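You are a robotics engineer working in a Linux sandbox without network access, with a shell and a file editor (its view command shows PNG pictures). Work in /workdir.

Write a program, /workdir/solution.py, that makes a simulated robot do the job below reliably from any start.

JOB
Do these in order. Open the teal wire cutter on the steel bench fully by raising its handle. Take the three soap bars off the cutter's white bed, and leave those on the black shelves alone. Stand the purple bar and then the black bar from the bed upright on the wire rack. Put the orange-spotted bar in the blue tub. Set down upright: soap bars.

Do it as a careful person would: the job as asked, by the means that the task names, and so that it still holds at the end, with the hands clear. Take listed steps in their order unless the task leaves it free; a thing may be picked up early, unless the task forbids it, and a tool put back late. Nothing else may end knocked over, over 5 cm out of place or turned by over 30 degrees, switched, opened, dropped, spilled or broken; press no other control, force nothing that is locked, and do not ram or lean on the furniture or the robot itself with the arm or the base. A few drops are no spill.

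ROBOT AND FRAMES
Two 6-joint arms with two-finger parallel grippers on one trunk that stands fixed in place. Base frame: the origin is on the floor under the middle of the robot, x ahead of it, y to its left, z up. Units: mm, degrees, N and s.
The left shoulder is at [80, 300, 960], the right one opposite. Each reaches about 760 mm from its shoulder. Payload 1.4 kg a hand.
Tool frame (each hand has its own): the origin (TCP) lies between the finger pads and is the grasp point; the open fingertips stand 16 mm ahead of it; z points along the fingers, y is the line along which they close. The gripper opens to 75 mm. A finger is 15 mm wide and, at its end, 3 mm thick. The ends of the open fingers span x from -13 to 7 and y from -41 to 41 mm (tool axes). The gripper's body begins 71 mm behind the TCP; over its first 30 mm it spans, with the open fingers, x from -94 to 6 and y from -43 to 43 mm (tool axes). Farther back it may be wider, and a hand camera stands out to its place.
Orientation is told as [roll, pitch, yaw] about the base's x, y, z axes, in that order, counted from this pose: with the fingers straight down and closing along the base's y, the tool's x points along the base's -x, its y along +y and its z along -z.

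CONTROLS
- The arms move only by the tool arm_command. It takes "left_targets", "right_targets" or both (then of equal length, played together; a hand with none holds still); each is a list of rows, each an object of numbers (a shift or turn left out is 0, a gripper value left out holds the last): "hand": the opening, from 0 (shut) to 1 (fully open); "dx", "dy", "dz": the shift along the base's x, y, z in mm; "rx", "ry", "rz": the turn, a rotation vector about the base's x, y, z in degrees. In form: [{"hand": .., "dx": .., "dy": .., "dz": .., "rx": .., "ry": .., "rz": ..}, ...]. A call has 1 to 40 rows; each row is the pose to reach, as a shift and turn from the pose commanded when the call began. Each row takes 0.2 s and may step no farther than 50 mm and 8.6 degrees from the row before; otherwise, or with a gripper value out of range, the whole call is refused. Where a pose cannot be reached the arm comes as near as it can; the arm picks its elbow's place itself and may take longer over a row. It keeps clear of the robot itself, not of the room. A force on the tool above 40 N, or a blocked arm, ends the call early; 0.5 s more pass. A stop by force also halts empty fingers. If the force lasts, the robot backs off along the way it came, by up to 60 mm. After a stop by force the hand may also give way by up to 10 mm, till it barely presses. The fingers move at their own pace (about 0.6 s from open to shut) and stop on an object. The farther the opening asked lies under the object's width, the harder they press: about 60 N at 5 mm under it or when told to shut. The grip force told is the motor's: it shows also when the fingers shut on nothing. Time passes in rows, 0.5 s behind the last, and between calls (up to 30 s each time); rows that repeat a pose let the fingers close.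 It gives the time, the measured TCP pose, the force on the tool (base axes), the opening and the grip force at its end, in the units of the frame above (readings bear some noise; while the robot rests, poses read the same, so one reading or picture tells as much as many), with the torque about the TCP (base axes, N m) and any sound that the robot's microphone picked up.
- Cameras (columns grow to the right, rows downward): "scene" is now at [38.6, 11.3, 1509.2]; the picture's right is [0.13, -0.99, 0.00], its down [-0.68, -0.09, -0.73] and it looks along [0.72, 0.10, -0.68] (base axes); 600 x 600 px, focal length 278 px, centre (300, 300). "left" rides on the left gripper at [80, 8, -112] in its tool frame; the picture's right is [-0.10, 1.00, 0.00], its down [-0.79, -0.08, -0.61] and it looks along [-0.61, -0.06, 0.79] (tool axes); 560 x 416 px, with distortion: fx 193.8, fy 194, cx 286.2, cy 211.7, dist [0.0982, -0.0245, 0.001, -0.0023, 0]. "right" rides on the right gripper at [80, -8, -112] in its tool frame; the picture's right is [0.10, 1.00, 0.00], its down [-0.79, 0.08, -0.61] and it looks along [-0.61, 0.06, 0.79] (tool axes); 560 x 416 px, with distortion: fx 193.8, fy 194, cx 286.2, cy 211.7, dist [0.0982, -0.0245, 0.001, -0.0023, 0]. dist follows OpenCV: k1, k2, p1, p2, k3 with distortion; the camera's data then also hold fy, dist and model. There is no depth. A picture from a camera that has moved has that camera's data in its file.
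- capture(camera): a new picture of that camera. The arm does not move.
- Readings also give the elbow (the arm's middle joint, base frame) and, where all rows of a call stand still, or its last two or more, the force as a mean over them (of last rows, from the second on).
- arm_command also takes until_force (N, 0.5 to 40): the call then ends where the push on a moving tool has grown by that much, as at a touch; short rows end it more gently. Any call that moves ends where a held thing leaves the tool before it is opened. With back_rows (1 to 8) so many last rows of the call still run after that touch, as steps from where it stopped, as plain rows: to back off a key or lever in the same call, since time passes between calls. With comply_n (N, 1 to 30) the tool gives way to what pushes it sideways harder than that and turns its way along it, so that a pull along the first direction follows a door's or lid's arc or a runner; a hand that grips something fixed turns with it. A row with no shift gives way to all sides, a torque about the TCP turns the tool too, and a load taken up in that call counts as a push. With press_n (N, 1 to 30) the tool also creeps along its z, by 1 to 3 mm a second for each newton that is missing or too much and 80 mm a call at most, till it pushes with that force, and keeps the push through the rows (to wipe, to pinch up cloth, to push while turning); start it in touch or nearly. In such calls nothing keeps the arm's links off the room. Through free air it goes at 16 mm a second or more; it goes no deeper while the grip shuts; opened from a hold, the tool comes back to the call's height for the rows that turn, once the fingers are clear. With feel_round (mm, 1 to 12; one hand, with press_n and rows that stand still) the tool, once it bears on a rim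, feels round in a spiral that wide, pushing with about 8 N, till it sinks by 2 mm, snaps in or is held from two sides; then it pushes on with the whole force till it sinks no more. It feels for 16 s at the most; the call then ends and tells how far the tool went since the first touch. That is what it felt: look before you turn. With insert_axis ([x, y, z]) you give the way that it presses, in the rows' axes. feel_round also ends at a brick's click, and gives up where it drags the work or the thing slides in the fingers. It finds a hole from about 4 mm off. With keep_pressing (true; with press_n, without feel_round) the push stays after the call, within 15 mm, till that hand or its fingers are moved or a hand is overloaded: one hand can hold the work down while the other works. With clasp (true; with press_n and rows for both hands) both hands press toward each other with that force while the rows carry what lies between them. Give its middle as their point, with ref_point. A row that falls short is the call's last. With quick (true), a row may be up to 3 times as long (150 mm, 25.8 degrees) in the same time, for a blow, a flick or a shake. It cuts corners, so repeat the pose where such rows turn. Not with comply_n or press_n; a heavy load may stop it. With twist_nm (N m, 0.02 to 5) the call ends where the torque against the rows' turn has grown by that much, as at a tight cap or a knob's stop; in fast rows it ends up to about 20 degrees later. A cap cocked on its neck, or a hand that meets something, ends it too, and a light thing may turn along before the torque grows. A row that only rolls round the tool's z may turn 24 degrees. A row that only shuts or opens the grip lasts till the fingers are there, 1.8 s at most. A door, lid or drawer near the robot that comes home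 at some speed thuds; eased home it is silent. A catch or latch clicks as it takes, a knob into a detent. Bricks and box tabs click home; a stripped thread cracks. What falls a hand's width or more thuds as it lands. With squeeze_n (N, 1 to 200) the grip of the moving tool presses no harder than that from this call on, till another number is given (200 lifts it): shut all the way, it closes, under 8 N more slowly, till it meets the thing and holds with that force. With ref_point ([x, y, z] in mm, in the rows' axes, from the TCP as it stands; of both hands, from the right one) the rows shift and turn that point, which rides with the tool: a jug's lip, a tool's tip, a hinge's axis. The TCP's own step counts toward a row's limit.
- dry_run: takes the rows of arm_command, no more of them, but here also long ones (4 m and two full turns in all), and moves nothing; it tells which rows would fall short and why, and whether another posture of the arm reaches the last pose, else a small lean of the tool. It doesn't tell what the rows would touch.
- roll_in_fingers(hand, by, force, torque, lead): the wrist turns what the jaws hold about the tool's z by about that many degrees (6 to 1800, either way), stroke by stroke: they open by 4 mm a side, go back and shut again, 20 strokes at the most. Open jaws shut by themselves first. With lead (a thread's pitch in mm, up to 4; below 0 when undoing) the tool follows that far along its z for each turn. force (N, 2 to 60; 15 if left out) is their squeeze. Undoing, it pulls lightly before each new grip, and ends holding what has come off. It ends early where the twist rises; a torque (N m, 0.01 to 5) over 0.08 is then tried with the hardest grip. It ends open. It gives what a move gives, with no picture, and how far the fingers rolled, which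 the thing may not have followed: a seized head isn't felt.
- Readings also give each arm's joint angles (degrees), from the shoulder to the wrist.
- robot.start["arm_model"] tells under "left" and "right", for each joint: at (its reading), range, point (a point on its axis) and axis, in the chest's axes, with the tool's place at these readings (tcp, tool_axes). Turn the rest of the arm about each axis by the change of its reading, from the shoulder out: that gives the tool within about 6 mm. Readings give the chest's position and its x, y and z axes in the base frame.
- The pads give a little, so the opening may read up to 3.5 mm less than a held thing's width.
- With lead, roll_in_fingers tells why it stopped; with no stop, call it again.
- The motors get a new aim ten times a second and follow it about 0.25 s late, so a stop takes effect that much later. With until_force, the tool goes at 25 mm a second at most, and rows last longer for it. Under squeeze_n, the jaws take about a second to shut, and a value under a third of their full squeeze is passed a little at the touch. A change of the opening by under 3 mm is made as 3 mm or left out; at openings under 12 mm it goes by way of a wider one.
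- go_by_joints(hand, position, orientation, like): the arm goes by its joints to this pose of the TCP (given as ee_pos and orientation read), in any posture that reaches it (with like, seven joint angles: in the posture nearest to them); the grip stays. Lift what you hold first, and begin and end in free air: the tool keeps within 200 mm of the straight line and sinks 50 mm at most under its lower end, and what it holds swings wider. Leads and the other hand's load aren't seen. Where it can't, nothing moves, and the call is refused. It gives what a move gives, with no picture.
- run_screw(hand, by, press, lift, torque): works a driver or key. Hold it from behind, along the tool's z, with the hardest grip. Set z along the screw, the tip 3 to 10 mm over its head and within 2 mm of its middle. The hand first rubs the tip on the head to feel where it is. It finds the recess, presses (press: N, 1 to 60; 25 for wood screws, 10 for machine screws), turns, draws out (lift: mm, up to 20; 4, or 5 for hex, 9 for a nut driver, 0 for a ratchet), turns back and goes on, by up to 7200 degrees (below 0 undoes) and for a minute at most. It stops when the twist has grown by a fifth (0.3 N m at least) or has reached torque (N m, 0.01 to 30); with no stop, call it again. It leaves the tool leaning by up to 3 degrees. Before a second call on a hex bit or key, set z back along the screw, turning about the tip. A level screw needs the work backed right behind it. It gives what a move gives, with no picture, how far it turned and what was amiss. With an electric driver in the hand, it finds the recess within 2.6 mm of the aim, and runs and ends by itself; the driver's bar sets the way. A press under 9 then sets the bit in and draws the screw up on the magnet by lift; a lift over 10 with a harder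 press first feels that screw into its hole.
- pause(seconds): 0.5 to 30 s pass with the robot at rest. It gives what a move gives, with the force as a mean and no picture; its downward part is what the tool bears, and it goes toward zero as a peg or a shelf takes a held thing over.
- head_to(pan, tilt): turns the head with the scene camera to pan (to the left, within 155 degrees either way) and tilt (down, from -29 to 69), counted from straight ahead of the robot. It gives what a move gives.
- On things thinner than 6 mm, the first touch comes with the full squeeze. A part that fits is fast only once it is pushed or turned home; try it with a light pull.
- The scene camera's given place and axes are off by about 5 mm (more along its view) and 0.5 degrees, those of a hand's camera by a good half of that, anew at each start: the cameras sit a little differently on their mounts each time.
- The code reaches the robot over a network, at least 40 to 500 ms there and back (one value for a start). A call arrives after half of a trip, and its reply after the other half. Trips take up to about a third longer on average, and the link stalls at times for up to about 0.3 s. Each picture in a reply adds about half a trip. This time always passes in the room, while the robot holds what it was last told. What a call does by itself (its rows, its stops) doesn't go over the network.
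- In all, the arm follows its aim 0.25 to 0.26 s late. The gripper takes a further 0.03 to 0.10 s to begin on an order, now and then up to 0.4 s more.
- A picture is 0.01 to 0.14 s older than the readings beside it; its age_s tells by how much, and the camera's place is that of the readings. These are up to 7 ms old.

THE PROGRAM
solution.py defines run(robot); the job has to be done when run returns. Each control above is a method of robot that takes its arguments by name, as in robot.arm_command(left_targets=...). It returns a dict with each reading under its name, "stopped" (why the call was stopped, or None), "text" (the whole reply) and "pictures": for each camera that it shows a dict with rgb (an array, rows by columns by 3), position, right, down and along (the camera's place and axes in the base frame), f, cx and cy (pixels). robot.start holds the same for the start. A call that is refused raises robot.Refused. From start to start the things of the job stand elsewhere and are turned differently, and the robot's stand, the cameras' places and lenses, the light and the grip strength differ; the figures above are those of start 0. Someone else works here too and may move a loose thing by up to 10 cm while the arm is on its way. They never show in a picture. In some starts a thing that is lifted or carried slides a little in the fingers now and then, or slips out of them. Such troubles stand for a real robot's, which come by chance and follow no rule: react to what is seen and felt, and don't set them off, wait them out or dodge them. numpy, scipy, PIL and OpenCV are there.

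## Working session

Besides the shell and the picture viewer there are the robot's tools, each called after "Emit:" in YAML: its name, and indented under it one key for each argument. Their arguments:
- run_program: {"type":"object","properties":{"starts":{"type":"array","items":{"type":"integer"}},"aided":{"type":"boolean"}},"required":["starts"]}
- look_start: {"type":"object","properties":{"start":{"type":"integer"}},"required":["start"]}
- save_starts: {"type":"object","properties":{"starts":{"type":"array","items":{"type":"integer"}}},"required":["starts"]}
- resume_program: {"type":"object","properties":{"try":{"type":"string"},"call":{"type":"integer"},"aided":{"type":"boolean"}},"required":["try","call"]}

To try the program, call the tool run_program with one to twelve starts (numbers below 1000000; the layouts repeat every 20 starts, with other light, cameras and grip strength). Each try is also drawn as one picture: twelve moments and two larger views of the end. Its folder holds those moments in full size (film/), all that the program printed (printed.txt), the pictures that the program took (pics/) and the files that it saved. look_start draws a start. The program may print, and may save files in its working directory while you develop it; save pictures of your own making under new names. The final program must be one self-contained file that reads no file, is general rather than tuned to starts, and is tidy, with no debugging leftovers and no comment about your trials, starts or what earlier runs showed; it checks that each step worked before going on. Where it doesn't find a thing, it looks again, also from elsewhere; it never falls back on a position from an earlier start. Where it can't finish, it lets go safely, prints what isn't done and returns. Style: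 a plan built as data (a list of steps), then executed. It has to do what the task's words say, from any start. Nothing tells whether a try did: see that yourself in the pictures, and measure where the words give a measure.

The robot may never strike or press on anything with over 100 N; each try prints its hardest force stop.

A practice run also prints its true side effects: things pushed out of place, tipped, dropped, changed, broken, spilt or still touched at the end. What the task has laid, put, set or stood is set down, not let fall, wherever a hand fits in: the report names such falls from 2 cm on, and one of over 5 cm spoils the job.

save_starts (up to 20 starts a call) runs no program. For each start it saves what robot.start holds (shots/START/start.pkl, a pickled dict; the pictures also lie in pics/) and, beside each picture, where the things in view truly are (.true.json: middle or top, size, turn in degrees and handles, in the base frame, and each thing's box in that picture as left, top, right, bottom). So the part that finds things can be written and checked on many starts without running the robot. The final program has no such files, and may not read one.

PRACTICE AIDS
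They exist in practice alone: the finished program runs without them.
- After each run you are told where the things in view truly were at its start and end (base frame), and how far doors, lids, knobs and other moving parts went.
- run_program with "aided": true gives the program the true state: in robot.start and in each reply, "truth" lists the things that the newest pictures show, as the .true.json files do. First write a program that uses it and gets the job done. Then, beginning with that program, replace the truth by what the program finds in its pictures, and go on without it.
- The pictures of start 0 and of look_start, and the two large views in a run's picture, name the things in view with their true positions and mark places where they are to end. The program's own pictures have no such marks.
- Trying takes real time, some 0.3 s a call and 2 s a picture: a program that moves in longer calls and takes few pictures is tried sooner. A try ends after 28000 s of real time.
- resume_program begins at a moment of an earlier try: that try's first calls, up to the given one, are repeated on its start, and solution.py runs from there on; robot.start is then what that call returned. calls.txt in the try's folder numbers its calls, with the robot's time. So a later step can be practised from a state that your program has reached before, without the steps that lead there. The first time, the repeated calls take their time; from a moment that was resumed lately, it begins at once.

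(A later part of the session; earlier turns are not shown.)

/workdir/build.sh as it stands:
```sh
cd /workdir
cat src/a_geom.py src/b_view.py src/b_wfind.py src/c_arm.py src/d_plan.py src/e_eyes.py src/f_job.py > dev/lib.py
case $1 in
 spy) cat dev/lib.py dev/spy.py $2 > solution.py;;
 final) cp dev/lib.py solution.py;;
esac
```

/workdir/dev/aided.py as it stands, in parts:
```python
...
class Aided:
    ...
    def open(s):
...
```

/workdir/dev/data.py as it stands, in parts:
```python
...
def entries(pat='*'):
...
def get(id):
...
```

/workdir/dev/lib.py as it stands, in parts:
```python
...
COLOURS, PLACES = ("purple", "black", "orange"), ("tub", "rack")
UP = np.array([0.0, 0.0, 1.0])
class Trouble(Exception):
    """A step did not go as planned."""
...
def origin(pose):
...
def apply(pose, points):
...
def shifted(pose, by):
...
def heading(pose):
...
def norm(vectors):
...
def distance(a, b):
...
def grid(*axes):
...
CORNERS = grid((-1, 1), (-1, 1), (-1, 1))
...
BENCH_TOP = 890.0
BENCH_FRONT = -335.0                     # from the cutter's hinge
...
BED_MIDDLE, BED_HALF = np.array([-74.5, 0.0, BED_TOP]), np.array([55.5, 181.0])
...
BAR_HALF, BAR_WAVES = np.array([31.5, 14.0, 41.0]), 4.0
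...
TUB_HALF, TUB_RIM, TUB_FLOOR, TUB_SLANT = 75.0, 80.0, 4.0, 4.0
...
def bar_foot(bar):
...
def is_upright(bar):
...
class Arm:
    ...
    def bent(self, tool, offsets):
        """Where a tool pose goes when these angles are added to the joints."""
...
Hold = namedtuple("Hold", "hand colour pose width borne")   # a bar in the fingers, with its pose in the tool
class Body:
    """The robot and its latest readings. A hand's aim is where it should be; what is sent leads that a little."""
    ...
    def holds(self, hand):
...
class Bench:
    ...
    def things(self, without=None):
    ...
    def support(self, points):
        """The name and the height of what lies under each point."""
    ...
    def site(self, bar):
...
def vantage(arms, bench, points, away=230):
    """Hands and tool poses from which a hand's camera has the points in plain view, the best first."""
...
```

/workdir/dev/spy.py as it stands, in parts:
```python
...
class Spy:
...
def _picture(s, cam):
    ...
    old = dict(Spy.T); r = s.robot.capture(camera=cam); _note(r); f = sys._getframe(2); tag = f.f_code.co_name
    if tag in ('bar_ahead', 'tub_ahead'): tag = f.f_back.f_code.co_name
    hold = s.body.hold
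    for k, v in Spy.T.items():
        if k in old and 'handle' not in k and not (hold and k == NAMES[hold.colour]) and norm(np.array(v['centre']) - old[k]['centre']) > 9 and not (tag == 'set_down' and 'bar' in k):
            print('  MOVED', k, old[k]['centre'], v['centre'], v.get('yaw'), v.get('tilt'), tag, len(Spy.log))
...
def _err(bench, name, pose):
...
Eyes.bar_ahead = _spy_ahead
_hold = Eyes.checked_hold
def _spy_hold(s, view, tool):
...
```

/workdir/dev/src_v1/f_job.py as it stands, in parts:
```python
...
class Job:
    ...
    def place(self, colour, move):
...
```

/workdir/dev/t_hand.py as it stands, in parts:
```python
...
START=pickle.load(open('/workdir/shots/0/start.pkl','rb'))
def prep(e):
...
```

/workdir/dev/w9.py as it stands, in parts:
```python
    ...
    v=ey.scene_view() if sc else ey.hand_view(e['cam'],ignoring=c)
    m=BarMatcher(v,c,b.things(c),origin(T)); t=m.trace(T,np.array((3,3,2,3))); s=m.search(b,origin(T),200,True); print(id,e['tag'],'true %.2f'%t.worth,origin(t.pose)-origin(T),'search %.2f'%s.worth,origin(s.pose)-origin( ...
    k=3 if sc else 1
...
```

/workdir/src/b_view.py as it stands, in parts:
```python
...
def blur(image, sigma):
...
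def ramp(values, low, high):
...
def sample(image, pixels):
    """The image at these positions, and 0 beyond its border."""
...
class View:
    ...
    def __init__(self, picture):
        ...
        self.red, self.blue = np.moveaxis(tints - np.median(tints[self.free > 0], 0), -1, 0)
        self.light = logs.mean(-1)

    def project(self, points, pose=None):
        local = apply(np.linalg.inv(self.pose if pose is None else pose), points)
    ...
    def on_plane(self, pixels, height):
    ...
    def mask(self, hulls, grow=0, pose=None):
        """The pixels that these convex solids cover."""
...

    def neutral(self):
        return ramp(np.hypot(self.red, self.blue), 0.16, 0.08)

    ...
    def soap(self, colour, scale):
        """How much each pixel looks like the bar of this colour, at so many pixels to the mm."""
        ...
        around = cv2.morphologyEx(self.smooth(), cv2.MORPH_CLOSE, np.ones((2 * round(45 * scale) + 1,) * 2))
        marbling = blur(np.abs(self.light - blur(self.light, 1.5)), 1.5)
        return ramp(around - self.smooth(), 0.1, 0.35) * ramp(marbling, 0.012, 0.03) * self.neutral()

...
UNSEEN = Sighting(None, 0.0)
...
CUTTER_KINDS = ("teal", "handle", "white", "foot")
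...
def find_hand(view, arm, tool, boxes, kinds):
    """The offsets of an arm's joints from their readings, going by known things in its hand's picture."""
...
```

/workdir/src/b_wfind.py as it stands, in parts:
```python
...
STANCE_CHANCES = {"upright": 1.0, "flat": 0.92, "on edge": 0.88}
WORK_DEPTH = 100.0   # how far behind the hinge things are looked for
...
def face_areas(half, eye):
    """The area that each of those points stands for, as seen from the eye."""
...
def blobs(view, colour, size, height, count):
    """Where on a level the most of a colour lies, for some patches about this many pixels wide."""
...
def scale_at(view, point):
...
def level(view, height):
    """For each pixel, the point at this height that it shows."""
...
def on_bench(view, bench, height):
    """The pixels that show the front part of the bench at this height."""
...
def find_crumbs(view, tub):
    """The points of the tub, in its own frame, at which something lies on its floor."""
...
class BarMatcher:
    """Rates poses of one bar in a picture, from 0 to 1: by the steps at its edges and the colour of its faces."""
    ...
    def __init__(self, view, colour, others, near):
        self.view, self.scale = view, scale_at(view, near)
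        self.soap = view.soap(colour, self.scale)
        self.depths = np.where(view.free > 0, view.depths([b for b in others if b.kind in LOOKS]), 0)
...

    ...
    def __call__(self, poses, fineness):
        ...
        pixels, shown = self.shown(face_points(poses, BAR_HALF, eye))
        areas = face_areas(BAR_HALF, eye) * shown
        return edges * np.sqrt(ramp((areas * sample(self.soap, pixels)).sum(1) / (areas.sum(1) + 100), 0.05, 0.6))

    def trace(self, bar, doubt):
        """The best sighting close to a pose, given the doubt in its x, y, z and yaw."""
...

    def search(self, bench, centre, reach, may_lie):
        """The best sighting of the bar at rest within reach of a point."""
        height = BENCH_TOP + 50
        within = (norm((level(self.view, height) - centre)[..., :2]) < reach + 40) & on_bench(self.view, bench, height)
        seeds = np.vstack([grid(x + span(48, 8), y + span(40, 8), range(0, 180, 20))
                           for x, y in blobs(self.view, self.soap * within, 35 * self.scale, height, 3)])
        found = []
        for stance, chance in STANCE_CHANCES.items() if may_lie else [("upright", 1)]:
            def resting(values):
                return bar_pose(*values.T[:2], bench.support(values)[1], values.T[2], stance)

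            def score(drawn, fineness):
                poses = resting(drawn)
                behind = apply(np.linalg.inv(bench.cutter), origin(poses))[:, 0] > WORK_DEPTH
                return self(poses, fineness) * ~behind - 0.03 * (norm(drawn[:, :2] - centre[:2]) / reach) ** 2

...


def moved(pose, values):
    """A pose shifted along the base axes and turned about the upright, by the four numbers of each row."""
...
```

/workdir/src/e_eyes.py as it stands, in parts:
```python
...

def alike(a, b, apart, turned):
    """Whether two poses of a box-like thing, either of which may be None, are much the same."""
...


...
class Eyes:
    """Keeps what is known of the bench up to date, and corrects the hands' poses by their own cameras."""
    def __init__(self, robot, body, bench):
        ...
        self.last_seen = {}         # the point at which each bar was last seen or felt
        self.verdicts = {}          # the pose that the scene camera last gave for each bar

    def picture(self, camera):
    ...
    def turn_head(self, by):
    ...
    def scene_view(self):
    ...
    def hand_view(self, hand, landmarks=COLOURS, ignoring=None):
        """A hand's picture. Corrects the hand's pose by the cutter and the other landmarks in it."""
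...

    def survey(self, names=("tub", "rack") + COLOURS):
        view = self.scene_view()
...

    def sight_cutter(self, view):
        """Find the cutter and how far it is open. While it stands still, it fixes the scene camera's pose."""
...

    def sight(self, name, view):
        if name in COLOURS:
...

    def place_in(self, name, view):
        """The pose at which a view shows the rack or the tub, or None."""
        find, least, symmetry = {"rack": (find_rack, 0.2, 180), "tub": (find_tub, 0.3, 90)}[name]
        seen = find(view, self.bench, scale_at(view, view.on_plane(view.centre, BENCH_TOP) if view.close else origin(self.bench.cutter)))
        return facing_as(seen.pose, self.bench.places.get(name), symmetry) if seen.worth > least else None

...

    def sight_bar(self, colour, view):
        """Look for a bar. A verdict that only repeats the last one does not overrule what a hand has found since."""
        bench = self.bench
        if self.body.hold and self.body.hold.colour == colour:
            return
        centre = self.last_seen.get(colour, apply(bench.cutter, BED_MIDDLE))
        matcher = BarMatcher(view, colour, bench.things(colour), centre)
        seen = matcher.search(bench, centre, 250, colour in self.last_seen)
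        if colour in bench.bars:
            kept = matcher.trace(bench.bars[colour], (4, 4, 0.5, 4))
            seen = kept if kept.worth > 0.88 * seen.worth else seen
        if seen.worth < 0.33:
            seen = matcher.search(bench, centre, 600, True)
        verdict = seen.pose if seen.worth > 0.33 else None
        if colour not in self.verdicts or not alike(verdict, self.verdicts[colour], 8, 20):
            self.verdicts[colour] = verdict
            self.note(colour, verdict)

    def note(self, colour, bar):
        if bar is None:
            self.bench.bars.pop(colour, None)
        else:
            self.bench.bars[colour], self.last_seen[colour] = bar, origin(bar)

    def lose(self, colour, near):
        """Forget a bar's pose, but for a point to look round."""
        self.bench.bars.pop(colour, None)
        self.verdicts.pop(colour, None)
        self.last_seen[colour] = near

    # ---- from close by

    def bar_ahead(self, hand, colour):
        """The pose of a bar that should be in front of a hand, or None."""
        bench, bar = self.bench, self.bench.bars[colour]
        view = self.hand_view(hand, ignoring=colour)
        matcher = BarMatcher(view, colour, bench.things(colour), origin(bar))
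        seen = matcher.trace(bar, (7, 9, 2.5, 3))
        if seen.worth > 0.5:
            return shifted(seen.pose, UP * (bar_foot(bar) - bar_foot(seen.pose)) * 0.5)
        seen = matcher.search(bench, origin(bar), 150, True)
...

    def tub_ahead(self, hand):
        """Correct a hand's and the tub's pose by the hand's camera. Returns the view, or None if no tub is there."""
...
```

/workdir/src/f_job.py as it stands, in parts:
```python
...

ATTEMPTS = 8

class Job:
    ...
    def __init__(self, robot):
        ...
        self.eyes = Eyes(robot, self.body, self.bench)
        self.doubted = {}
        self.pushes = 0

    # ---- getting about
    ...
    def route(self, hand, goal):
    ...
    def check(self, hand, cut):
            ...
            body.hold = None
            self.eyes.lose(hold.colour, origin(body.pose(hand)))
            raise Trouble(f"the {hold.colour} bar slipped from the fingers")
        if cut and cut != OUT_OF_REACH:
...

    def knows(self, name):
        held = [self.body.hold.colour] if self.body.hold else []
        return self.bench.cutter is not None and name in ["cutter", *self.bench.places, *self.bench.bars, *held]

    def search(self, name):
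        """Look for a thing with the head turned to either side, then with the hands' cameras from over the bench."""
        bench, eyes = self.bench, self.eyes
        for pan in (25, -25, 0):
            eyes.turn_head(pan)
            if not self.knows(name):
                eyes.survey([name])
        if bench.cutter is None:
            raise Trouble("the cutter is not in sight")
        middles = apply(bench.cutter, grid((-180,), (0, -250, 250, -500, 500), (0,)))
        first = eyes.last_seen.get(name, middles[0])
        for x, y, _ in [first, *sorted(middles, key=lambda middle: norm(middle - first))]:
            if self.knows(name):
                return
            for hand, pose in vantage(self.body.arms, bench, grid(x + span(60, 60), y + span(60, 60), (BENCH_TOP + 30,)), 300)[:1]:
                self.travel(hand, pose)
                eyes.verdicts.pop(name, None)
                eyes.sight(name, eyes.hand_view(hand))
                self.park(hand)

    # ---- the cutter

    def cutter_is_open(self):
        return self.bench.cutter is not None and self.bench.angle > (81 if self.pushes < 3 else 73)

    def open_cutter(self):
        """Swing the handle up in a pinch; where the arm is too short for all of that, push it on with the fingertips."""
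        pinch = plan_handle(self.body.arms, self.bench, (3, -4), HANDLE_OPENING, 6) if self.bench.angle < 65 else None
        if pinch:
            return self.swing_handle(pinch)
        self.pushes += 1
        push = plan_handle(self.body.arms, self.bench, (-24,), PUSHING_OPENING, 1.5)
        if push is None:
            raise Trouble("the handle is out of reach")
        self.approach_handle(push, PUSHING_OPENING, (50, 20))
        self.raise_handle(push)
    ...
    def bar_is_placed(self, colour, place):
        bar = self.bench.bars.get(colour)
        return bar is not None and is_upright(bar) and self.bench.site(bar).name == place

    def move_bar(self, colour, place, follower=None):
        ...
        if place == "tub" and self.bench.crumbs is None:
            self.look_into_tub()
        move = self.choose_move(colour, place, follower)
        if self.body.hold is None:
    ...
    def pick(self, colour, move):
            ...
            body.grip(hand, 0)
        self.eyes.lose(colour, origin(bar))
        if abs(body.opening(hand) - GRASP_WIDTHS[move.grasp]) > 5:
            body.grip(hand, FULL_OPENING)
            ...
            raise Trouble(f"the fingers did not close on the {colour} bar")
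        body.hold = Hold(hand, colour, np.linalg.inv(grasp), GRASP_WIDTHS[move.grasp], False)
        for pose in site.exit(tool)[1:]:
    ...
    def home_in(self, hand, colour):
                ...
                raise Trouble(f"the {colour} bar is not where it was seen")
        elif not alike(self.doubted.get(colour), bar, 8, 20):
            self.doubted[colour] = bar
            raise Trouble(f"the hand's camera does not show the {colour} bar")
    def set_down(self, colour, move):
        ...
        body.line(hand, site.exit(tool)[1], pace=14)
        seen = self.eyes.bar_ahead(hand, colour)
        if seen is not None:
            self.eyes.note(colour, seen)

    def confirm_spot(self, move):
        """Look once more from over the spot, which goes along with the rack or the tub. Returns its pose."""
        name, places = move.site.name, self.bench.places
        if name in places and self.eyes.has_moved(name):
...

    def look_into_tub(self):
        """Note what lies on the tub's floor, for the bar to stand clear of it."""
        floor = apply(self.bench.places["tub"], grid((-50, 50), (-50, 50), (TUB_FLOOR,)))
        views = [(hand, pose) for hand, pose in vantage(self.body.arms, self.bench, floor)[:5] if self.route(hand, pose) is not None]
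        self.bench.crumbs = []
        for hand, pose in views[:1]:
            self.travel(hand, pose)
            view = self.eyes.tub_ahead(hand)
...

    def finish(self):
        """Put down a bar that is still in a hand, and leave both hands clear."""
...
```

View /workdir/pics/m.png

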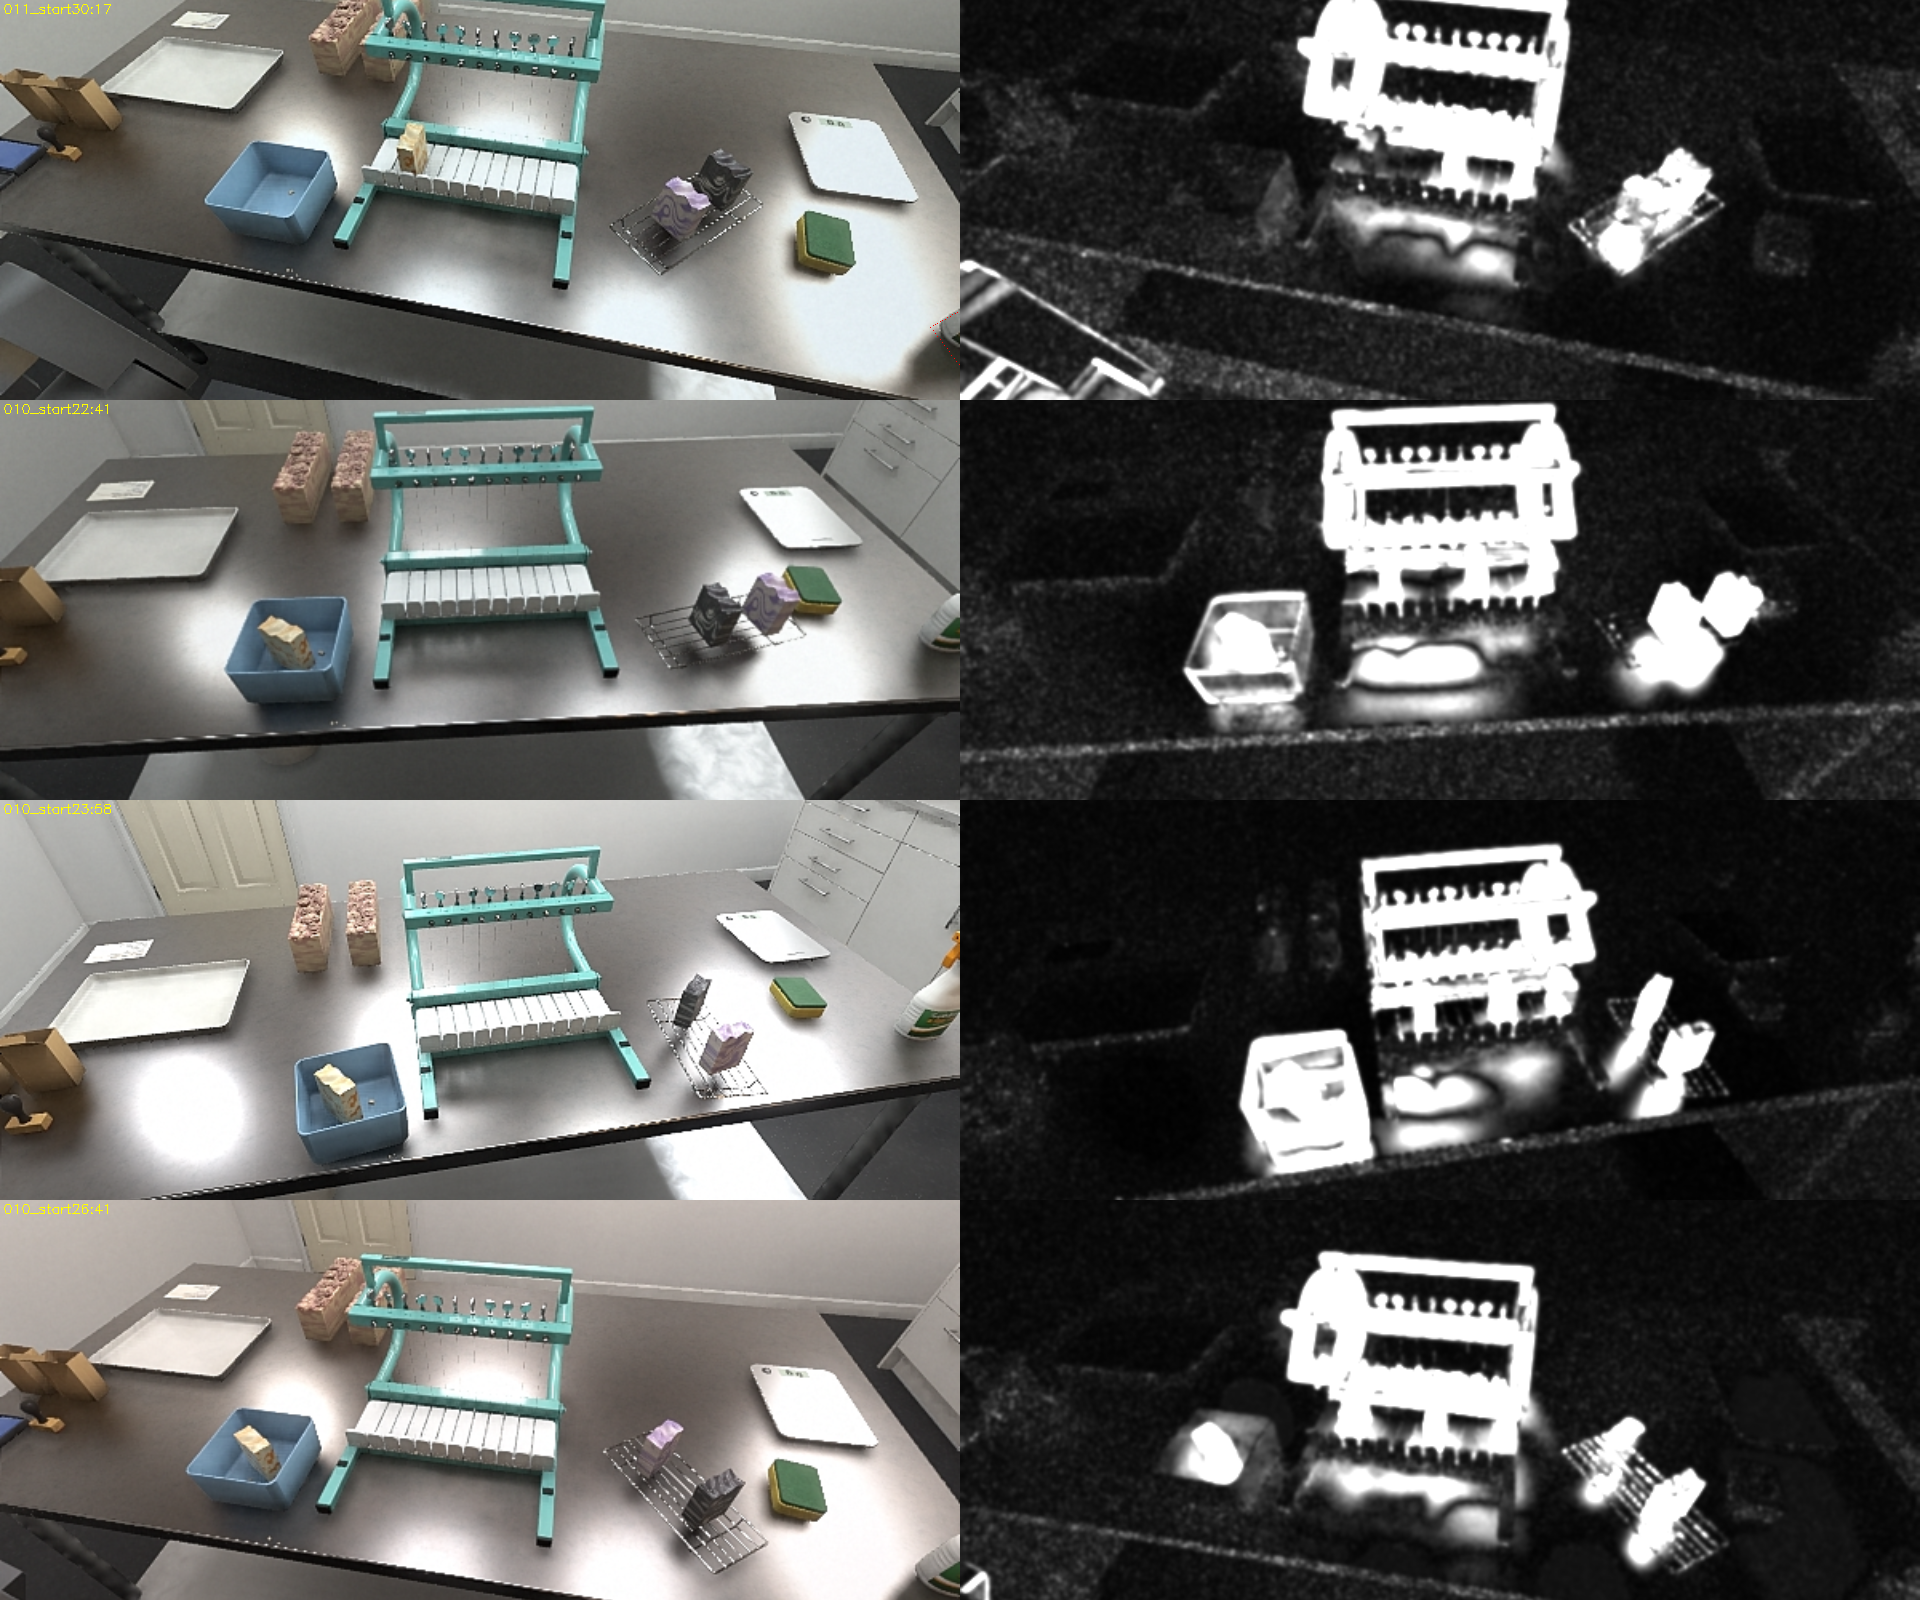

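```bash
cd /workdir; python3 - <<'E'
def sub(path, old, new, n=1):
    s=open(path).read(); assert s.count(old)==n,(path,old[:50],s.count(old)); open(path,'w').write(s.replace(old,new))
V='src/b_view.py'; W='src/b_wfind.py'; Y='src/e_eyes.py'; J='src/f_job.py'
sub(V,'''        self.light = logs.mean(-1)
''','''        self.light = logs.mean(-1)
        self.news = np.ones_like(self.free)   # how much each pixel may show something that was moved
''')
sub(V,'''    def neutral(self):''','''    def change_from(self, earlier):
        """How much each pixel differs from an earlier view from the same place."""
        steps = np.dstack([self.light - earlier.light, 2 * (self.red - earlier.red), 2 * (self.blue - earlier.blue)])
        return np.maximum(ramp(blur(norm(steps - np.median(steps, (0, 1))), 1), 0.06, 0.13), 1 - earlier.free)

    def neutral(self):''')
sub(V,'blur(np.abs(self.light - blur(self.light, 1.5)), 1.5)','blur(np.abs(self.light - blur(self.light, 4.5 * scale)), 4.5 * scale)')
sub(W,'self.soap = view.soap(colour, self.scale)','self.soap = view.soap(colour, self.scale) * view.news')
sub(W,'''        areas = face_areas(BAR_HALF, eye) * shown
        return edges * np.sqrt(ramp((areas * sample(self.soap, pixels)).sum(1) / (areas.sum(1) + 100), 0.05, 0.6))
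''','''        areas = face_areas(BAR_HALF, eye) + 1e-6
        in_view = ramp((areas * shown).sum(1) / areas.sum(1), 0.15, 0.55) * (norm(eye) > 90)
        coloured = ramp((areas * shown * sample(self.soap, pixels)).sum(1) / ((areas * shown).sum(1) + 100), 0.05, 0.6)
        return edges * np.sqrt(coloured * in_view)
''')
sub(W,'''    def search(self, bench, centre, reach, may_lie):
        """The best sighting of the bar at rest within reach of a point."""''','''    def search(self, bench, centre, reach, as_cut=False):
        """The best sighting of the bar at rest within reach of a point; as cut, it stands upright on the bed."""''')
sub(W,'''        for stance, chance in STANCE_CHANCES.items() if may_lie else [("upright", 1)]:
''','''        for stance, chance in [("upright", 1)] if as_cut else STANCE_CHANCES.items():
''')
sub(W,'''                behind = apply(np.linalg.inv(bench.cutter), origin(poses))[:, 0] > WORK_DEPTH
                return self(poses, fineness) * ~behind - 0.03''','''                depth = apply(np.linalg.inv(bench.cutter), origin(poses))[:, 0]
                allowed = bench.support(drawn)[0] == "bed" if as_cut else (depth > BENCH_FRONT) & (depth < WORK_DEPTH)
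                return self(poses, fineness) * allowed - 0.03''')
sub(W,'for x, y in blobs(self.view, self.soap * within, 35 * self.scale, height, 3)])','for x, y in blobs(self.view, self.soap * within, 35 * self.scale, height, 4)])')
sub(W,'''        within = (norm((level(self.view, height) - centre)[..., :2]) < reach + 40) & on_bench(self.view, bench, height)
''','''        within = (norm((level(self.view, height) - centre)[..., :2]) < reach + 40) & on_bench(self.view, bench, height) & (self.depths > 0)
''')

s=open(Y).read()
a=s.index('    def sight_bar('); b=s.index('    def tub_ahead(')
s=s[:a]+'''    def sight_bar(self, colour, view):
        """Look for a bar. If it is not where it should be, it is doubted until a hand's camera has looked too."""
        bench, new = self.bench, colour not in self.last_seen
        centre = apply(bench.cutter, BED_MIDDLE) if new else self.last_seen[colour]
        matcher = BarMatcher(view, colour, bench.things(colour), centre)
        seen = matcher.search(bench, centre, 220 if new else 400, as_cut=new)
        kept = matcher.trace(bench.bars[colour], (4, 4, 0.5, 4)) if colour in bench.bars else UNSEEN
        verdict = seen.pose if seen.worth > 0.33 else None
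        if kept.worth > max(0.88 * seen.worth, 0.33):
            self.note(colour, kept.pose)
        elif new:
            self.last_seen[colour] = centre
            self.note(colour, verdict)
        elif colour not in self.verdicts or not alike(verdict, self.verdicts[colour], 10, 20):
            self.verdicts[colour] = verdict
            self.doubted.add(colour)
            self.note(colour, verdict)

    def note(self, colour, bar):
        if bar is None:
            self.bench.bars.pop(colour, None)
        else:
            self.bench.bars[colour], self.last_seen[colour] = bar, origin(bar)

    # ---- from close by

    def bar_ahead(self, hand, colour):
        """The exact pose of a bar that should be in front of a hand, or None."""
        bar = self.bench.bars[colour]
        matcher = BarMatcher(self.hand_view(hand, ignoring=colour), colour, self.bench.things(colour), origin(bar))
        seen = matcher.trace(bar, (7, 9, 2.5, 3))
        return shifted(seen.pose, UP * (bar_foot(bar) - bar_foot(seen.pose)) / 2) if seen.worth > 0.48 else None

    def look_at(self, hand, name, point):
        """Look for a thing round a point that a hand's camera is aimed at."""
        view = self.hand_view(hand, ignoring=name)
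        if name in PLACES:
            return self.sight_place(name, view)
        seen = BarMatcher(view, name, self.bench.things(name), point).search(self.bench, point, 140)
        if seen.worth > 0.45:
            self.note(name, seen.pose)

'''+s[b:]
a=s.index('    def survey('); b=s.index('    def sight_cutter(')
s=s[:a]+'''    def survey(self, names=PLACES + COLOURS):
        view, hold = self.scene_view(), self.body.hold
        if not self.sight_cutter(view):
            return
        self.first_view = self.first_view or view
        if alike(view.told, self.first_view.told, 1, 0.15):
            over_bed = apply(self.bench.cutter, BED_MIDDLE + (CORNERS + UP) * (*BED_HALF + 10, BAR_HALF[2] + 3))
            view.news = np.maximum(view.change_from(self.first_view), view.mask([over_bed]))
        for name in names:
            if name in PLACES:
                self.sight_place(name, view)
            elif name in COLOURS and not (hold and hold.colour == name):
                self.sight_bar(name, view)

'''+s[b:]
a=s.index('    def sight(self'); b=s.index('    def place_in(')
s=s[:a]+'''    def sight_place(self, name, view):
        seen = self.place_in(name, view)
        if seen is not None:
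            self.bench.places[name] = seen

'''+s[b:]
s=s.replace('''        self.verdicts = {}          # the pose that the scene camera last gave for each bar
''','''        self.verdicts = {}          # the last unexpected pose that the scene camera gave for each; it counts once
        self.doubted = set()
        self.first_view = None
''')
s=s.replace('''        seen = find(view, self.bench, scale_at(view, view.on_plane(view.centre, BENCH_TOP) if view.close else origin(self.bench.cutter)))''','''        seen = find(view, self.bench, view.f / SEARCH_RANGE if view.close else scale_at(view, origin(self.bench.cutter)))''')
s=s.replace('''def alike(a, b''','''SEARCH_RANGE = 280.0   # from how far a hand's camera looks for things


def alike(a, b''')
open(Y,'w').write(s)

s=open(J).read()
a=s.index('    def knows('); b=s.index('    # ---- the cutter')
s=s[:a]+'''    def knows(self, name):
        if self.body.hold and self.body.hold.colour == name:
            return True
        return self.bench.cutter is not None and name in {"cutter", *self.bench.places, *self.bench.bars} - self.eyes.doubted

    def search(self, name):
        """Look at a doubted bar from close by. Look for a missing thing with the head turned, then from over the bench."""
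        bench, eyes = self.bench, self.eyes
        if name in bench.bars:
            eyes.doubted.discard(name)
            return self.look_from_above(name, origin(bench.bars[name]))
        for pan in (25, -25, 0):
            eyes.turn_head(pan)
            if name not in bench.bars and not self.knows(name):
                eyes.survey([name])
        if bench.cutter is None:
            raise Trouble("the cutter is not in sight")
        points = apply(bench.cutter, grid((-180,), (0, -220, 220, -440, 440), (30,)))
        first = np.r_[eyes.last_seen.get(name, points[0])[:2], points[0, 2]]
        for point in [first, *sorted(points, key=lambda point: norm(point - first))]:
            if name not in {"cutter", *bench.places, *bench.bars}:
                eyes.doubted.discard(name)
                self.look_from_above(name, point)

    def look_from_above(self, name, point):
        hand = self.go_to_vantage(point + grid((-50, 50), (-50, 50), (0,)), SEARCH_RANGE)
        if hand:
            self.eyes.look_at(hand, name, point)
            self.park(hand)

    def go_to_vantage(self, points, away):
        """Bring a hand to where its camera shows the points. Returns the hand, or None if neither gets there."""
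        for hand, pose in vantage(self.body.arms, self.bench, points, away)[:8]:
            if not self.body.holds(hand) and self.route(hand, pose) is not None:
                self.travel(hand, pose)
                return hand
        return None

'''+s[b:]
a=s.index('    def look_into_tub('); b=s.index('    def finish(')
s=s[:a]+'''    def look_into_tub(self):
        """Note what lies on the tub's floor, for the bar to stand clear of it."""
        hand = self.go_to_vantage(apply(self.bench.places["tub"], grid((-50, 50), (-50, 50), (TUB_FLOOR,))), 230)
        view = hand and self.eyes.tub_ahead(hand)
        self.bench.crumbs = find_crumbs(view, self.bench.places["tub"]) if view else []

'''+s[b:]
open(J,'w').write(s)
sub(J,'''            self.look_into_tub()
''','''            return self.look_into_tub()
''')
sub(J,'ATTEMPTS = 8','ATTEMPTS = 12')
sub(J,'self.doubted = {}','self.missed = {}')
sub(J,'''        elif not alike(self.doubted.get(colour), bar, 8, 20):
            self.doubted[colour] = bar''','''        elif not alike(self.missed.get(colour), bar, 8, 20):
            self.missed[colour] = bar''')
sub(J,'''            self.eyes.lose(hold.colour, origin(body.pose(hand)))
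''','''            self.eyes.note(hold.colour, self.taken_from)
            self.eyes.last_seen[hold.colour] = origin(body.pose(hand))
''')
sub(J,'''        self.pushes = 0
''','''        self.taken_from = None
        self.pushes = 0
''')
sub(J,'''        self.eyes.lose(colour, origin(bar))
''','''        self.eyes.note(colour, None)
''')
sub(J,'''        body.hold = Hold(''','''        self.eyes.verdicts.pop(colour, None)
        self.taken_from = bar
        body.hold = Hold(''')
sub(J,'''        seen = self.eyes.bar_ahead(hand, colour)
        if seen is not None:
            self.eyes.note(colour, seen)

    def confirm''','''        seen = self.eyes.bar_ahead(hand, colour)
        if seen is None:
            self.eyes.doubted.add(colour)
        else:
            self.eyes.note(colour, seen)

    def confirm''')
sub(J,'''        bar = self.bench.bars.get(colour)
        return bar is not None and is_upright(bar) and self.bench.site(bar).name == place''','''        bar = self.bench.bars.get(colour)
        return bar is not None and self.knows(colour) and is_upright(bar) and self.bench.site(bar).name == place''')
sub('dev/spy.py',"    if tag in ('bar_ahead', 'tub_ahead'): tag = f.f_back.f_code.co_name","    while tag in ('bar_ahead', 'tub_ahead', '_spy_ahead'): f = f.f_back; tag = f.f_code.co_name")
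sub('dev/spy.py',"and 'handle' not in k and","and 'handle' not in k and 'loaf' not in k and 'trigger' not in k and")
sub('dev/spy.py',"_hold = Eyes","""_look = Eyes.look_at
def _spy_look(s, hand, name, point):
    _look(s, hand, name, point); print('  look', len(Spy.log) - 1, name, _err(s.bench, name, {**s.bench.places, **s.bench.bars}.get(name)))
Eyes.look_at = _spy_look
_hold = Eyes""")
E
sh build.sh spy; cd dev; sed -i 's/,200,True)/,200)/' w9.py; cat > t_ahead.py <<'E'
from t_hand import *
from multiprocessing import Pool
wrap=lambda a,p:(a+p/2)%p-p/2
def one(e):
    rng=np.random.default_rng(0)
    h=e['cam']; v,tool,b=prep(e); arm=Body(type('R',(),dict(start=START))).arms[h]
    if 'offsets' in e: arm.offsets=e['offsets'][h]
    c=min(b.bars,key=lambda c:norm(origin(b.bars[c])-apply(tool,(0,0,40)))); T=b.bars[c]
    if distance(T,tool)>170: return None
    r=find_hand(v,arm,tool,b.things(c),CUTTER_KINDS+COLOURS)
    if r and r.length>500 and r.quality>.33: arm.offsets=r.values
    v.pose=arm.bent(tool,arm.offsets)@np.linalg.inv(tool)@v.told
    m=BarMatcher(v,c,b.things(c),origin(T)); s=m.trace(moved(T,rng.normal(size=4)*(3,3,0,2)),(7,9,2.5,3)); N=[]
    for k in range(3):
        a=rng.uniform(0,6.3); g=moved(T,np.array([np.cos(a),np.sin(a),0,0])*rng.uniform(45,90)); n=m.trace(g,(7,9,2.5,3))
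        if distance(n.pose,T)>15: N.append(n.worth)
    return e['id'],e['tag'],c,np.array([*apply(np.linalg.inv(T),origin(s.pose)),wrap(heading(s.pose)-heading(T),180),100*s.worth,100*max(N,default=0)])
E=[e for e in entries(sys.argv[1]) if e['cam']!='scene' and e['tag'] in('pre','after','_spy_ahead','home_in','set_down') and e['T']['soap cutter handle']['now']>80]
R={}
for r in Pool(2).imap(one,E):
    if r is None: continue
    R.setdefault((r[1],r[2]),[]).append(r[3])
    if r[3][4]<50 or r[3][5]>48 or norm(r[3][:2])>13: print(*r)
for k in sorted(R): x=np.array(R[k]); print(k,len(x),'sd',x[:,:4].std(0),'true min %d med %d absent max %d'%(x[:,4].min(),np.median(x[:,4]),x[:,5].max()))
E
OMP_NUM_THREADS=1 python3 t_ahead.py '01*'
```

```text
010_start22:20 pre black [-0.9  1.5  1.4 -0.3 65.2 48.3]
010_start22:28 after black [-2.3 -0.4 -1.9  0.3 66.1 55.9]
010_start22:40 after orange [ 0.1  0.5  0.   0.2 -0.  40.8]
010_start23:57 after orange [-0.   0.5  0.   0.2 -0.   6.6]
010_start24:41 after orange [-19.3  -1.5   5.   -0.   36.1  19.4]
011_start30:12 _spy_ahead black [ 0.9  3.2  2.4  0.4 66.5 52.8]
('_spy_ahead', 'black') 3 sd [2.6 3.8 1.  1.1] true min 63 med 66 absent max 52
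('_spy_ahead', 'purple') 3 sd [1.7 1.9 1.1 2.1] true min 56 med 60 absent max 32
('after', 'black') 4 sd [1.1 4.3 2.5 0.8] true min 64 med 66 absent max 55
('after', 'orange') 4 sd [8.  1.8 2.1 0.1] true min 0 med 18 absent max 42
('after', 'purple') 4 sd [2.7 2.4 0.6 0.5] true min 51 med 54 absent max 27
('pre', 'black') 8 sd [1.6 2.3 1.2 0.4] true min 62 med 64 absent max 48
('pre', 'orange') 8 sd [1.6 1.4 1.  0.9] true min 62 med 65 absent max 46
('pre', 'purple') 12 sd [1.5 0.5 1.2 0.6] true min 56 med 59 absent max 30
('set_down', 'purple') 1 sd [0. 0. 0. 0.] true min 53 med 53 absent max 36
```

```bash
cd /workdir; python3 - <<'E'
def sub(path, old, new, n=1):
    s=open(path).read(); assert s.count(old)==n,(path,old[:50],s.count(old)); open(path,'w').write(s.replace(old,new))
Y='src/e_eyes.py'
sub(Y,'if seen.worth > 0.48 else None','if seen.worth > SURE_WORTH[colour] else None')
sub(Y,'SEARCH_RANGE = 280.0   # from how far a hand\'s camera looks for things\n','SEARCH_RANGE = 280.0   # from how far a hand\'s camera looks for things\nSURE_WORTH = {"purple": 0.44, "black": 0.54, "orange": 0.5}\n')
E
sh build.sh spy
```

```text
(no output)
```

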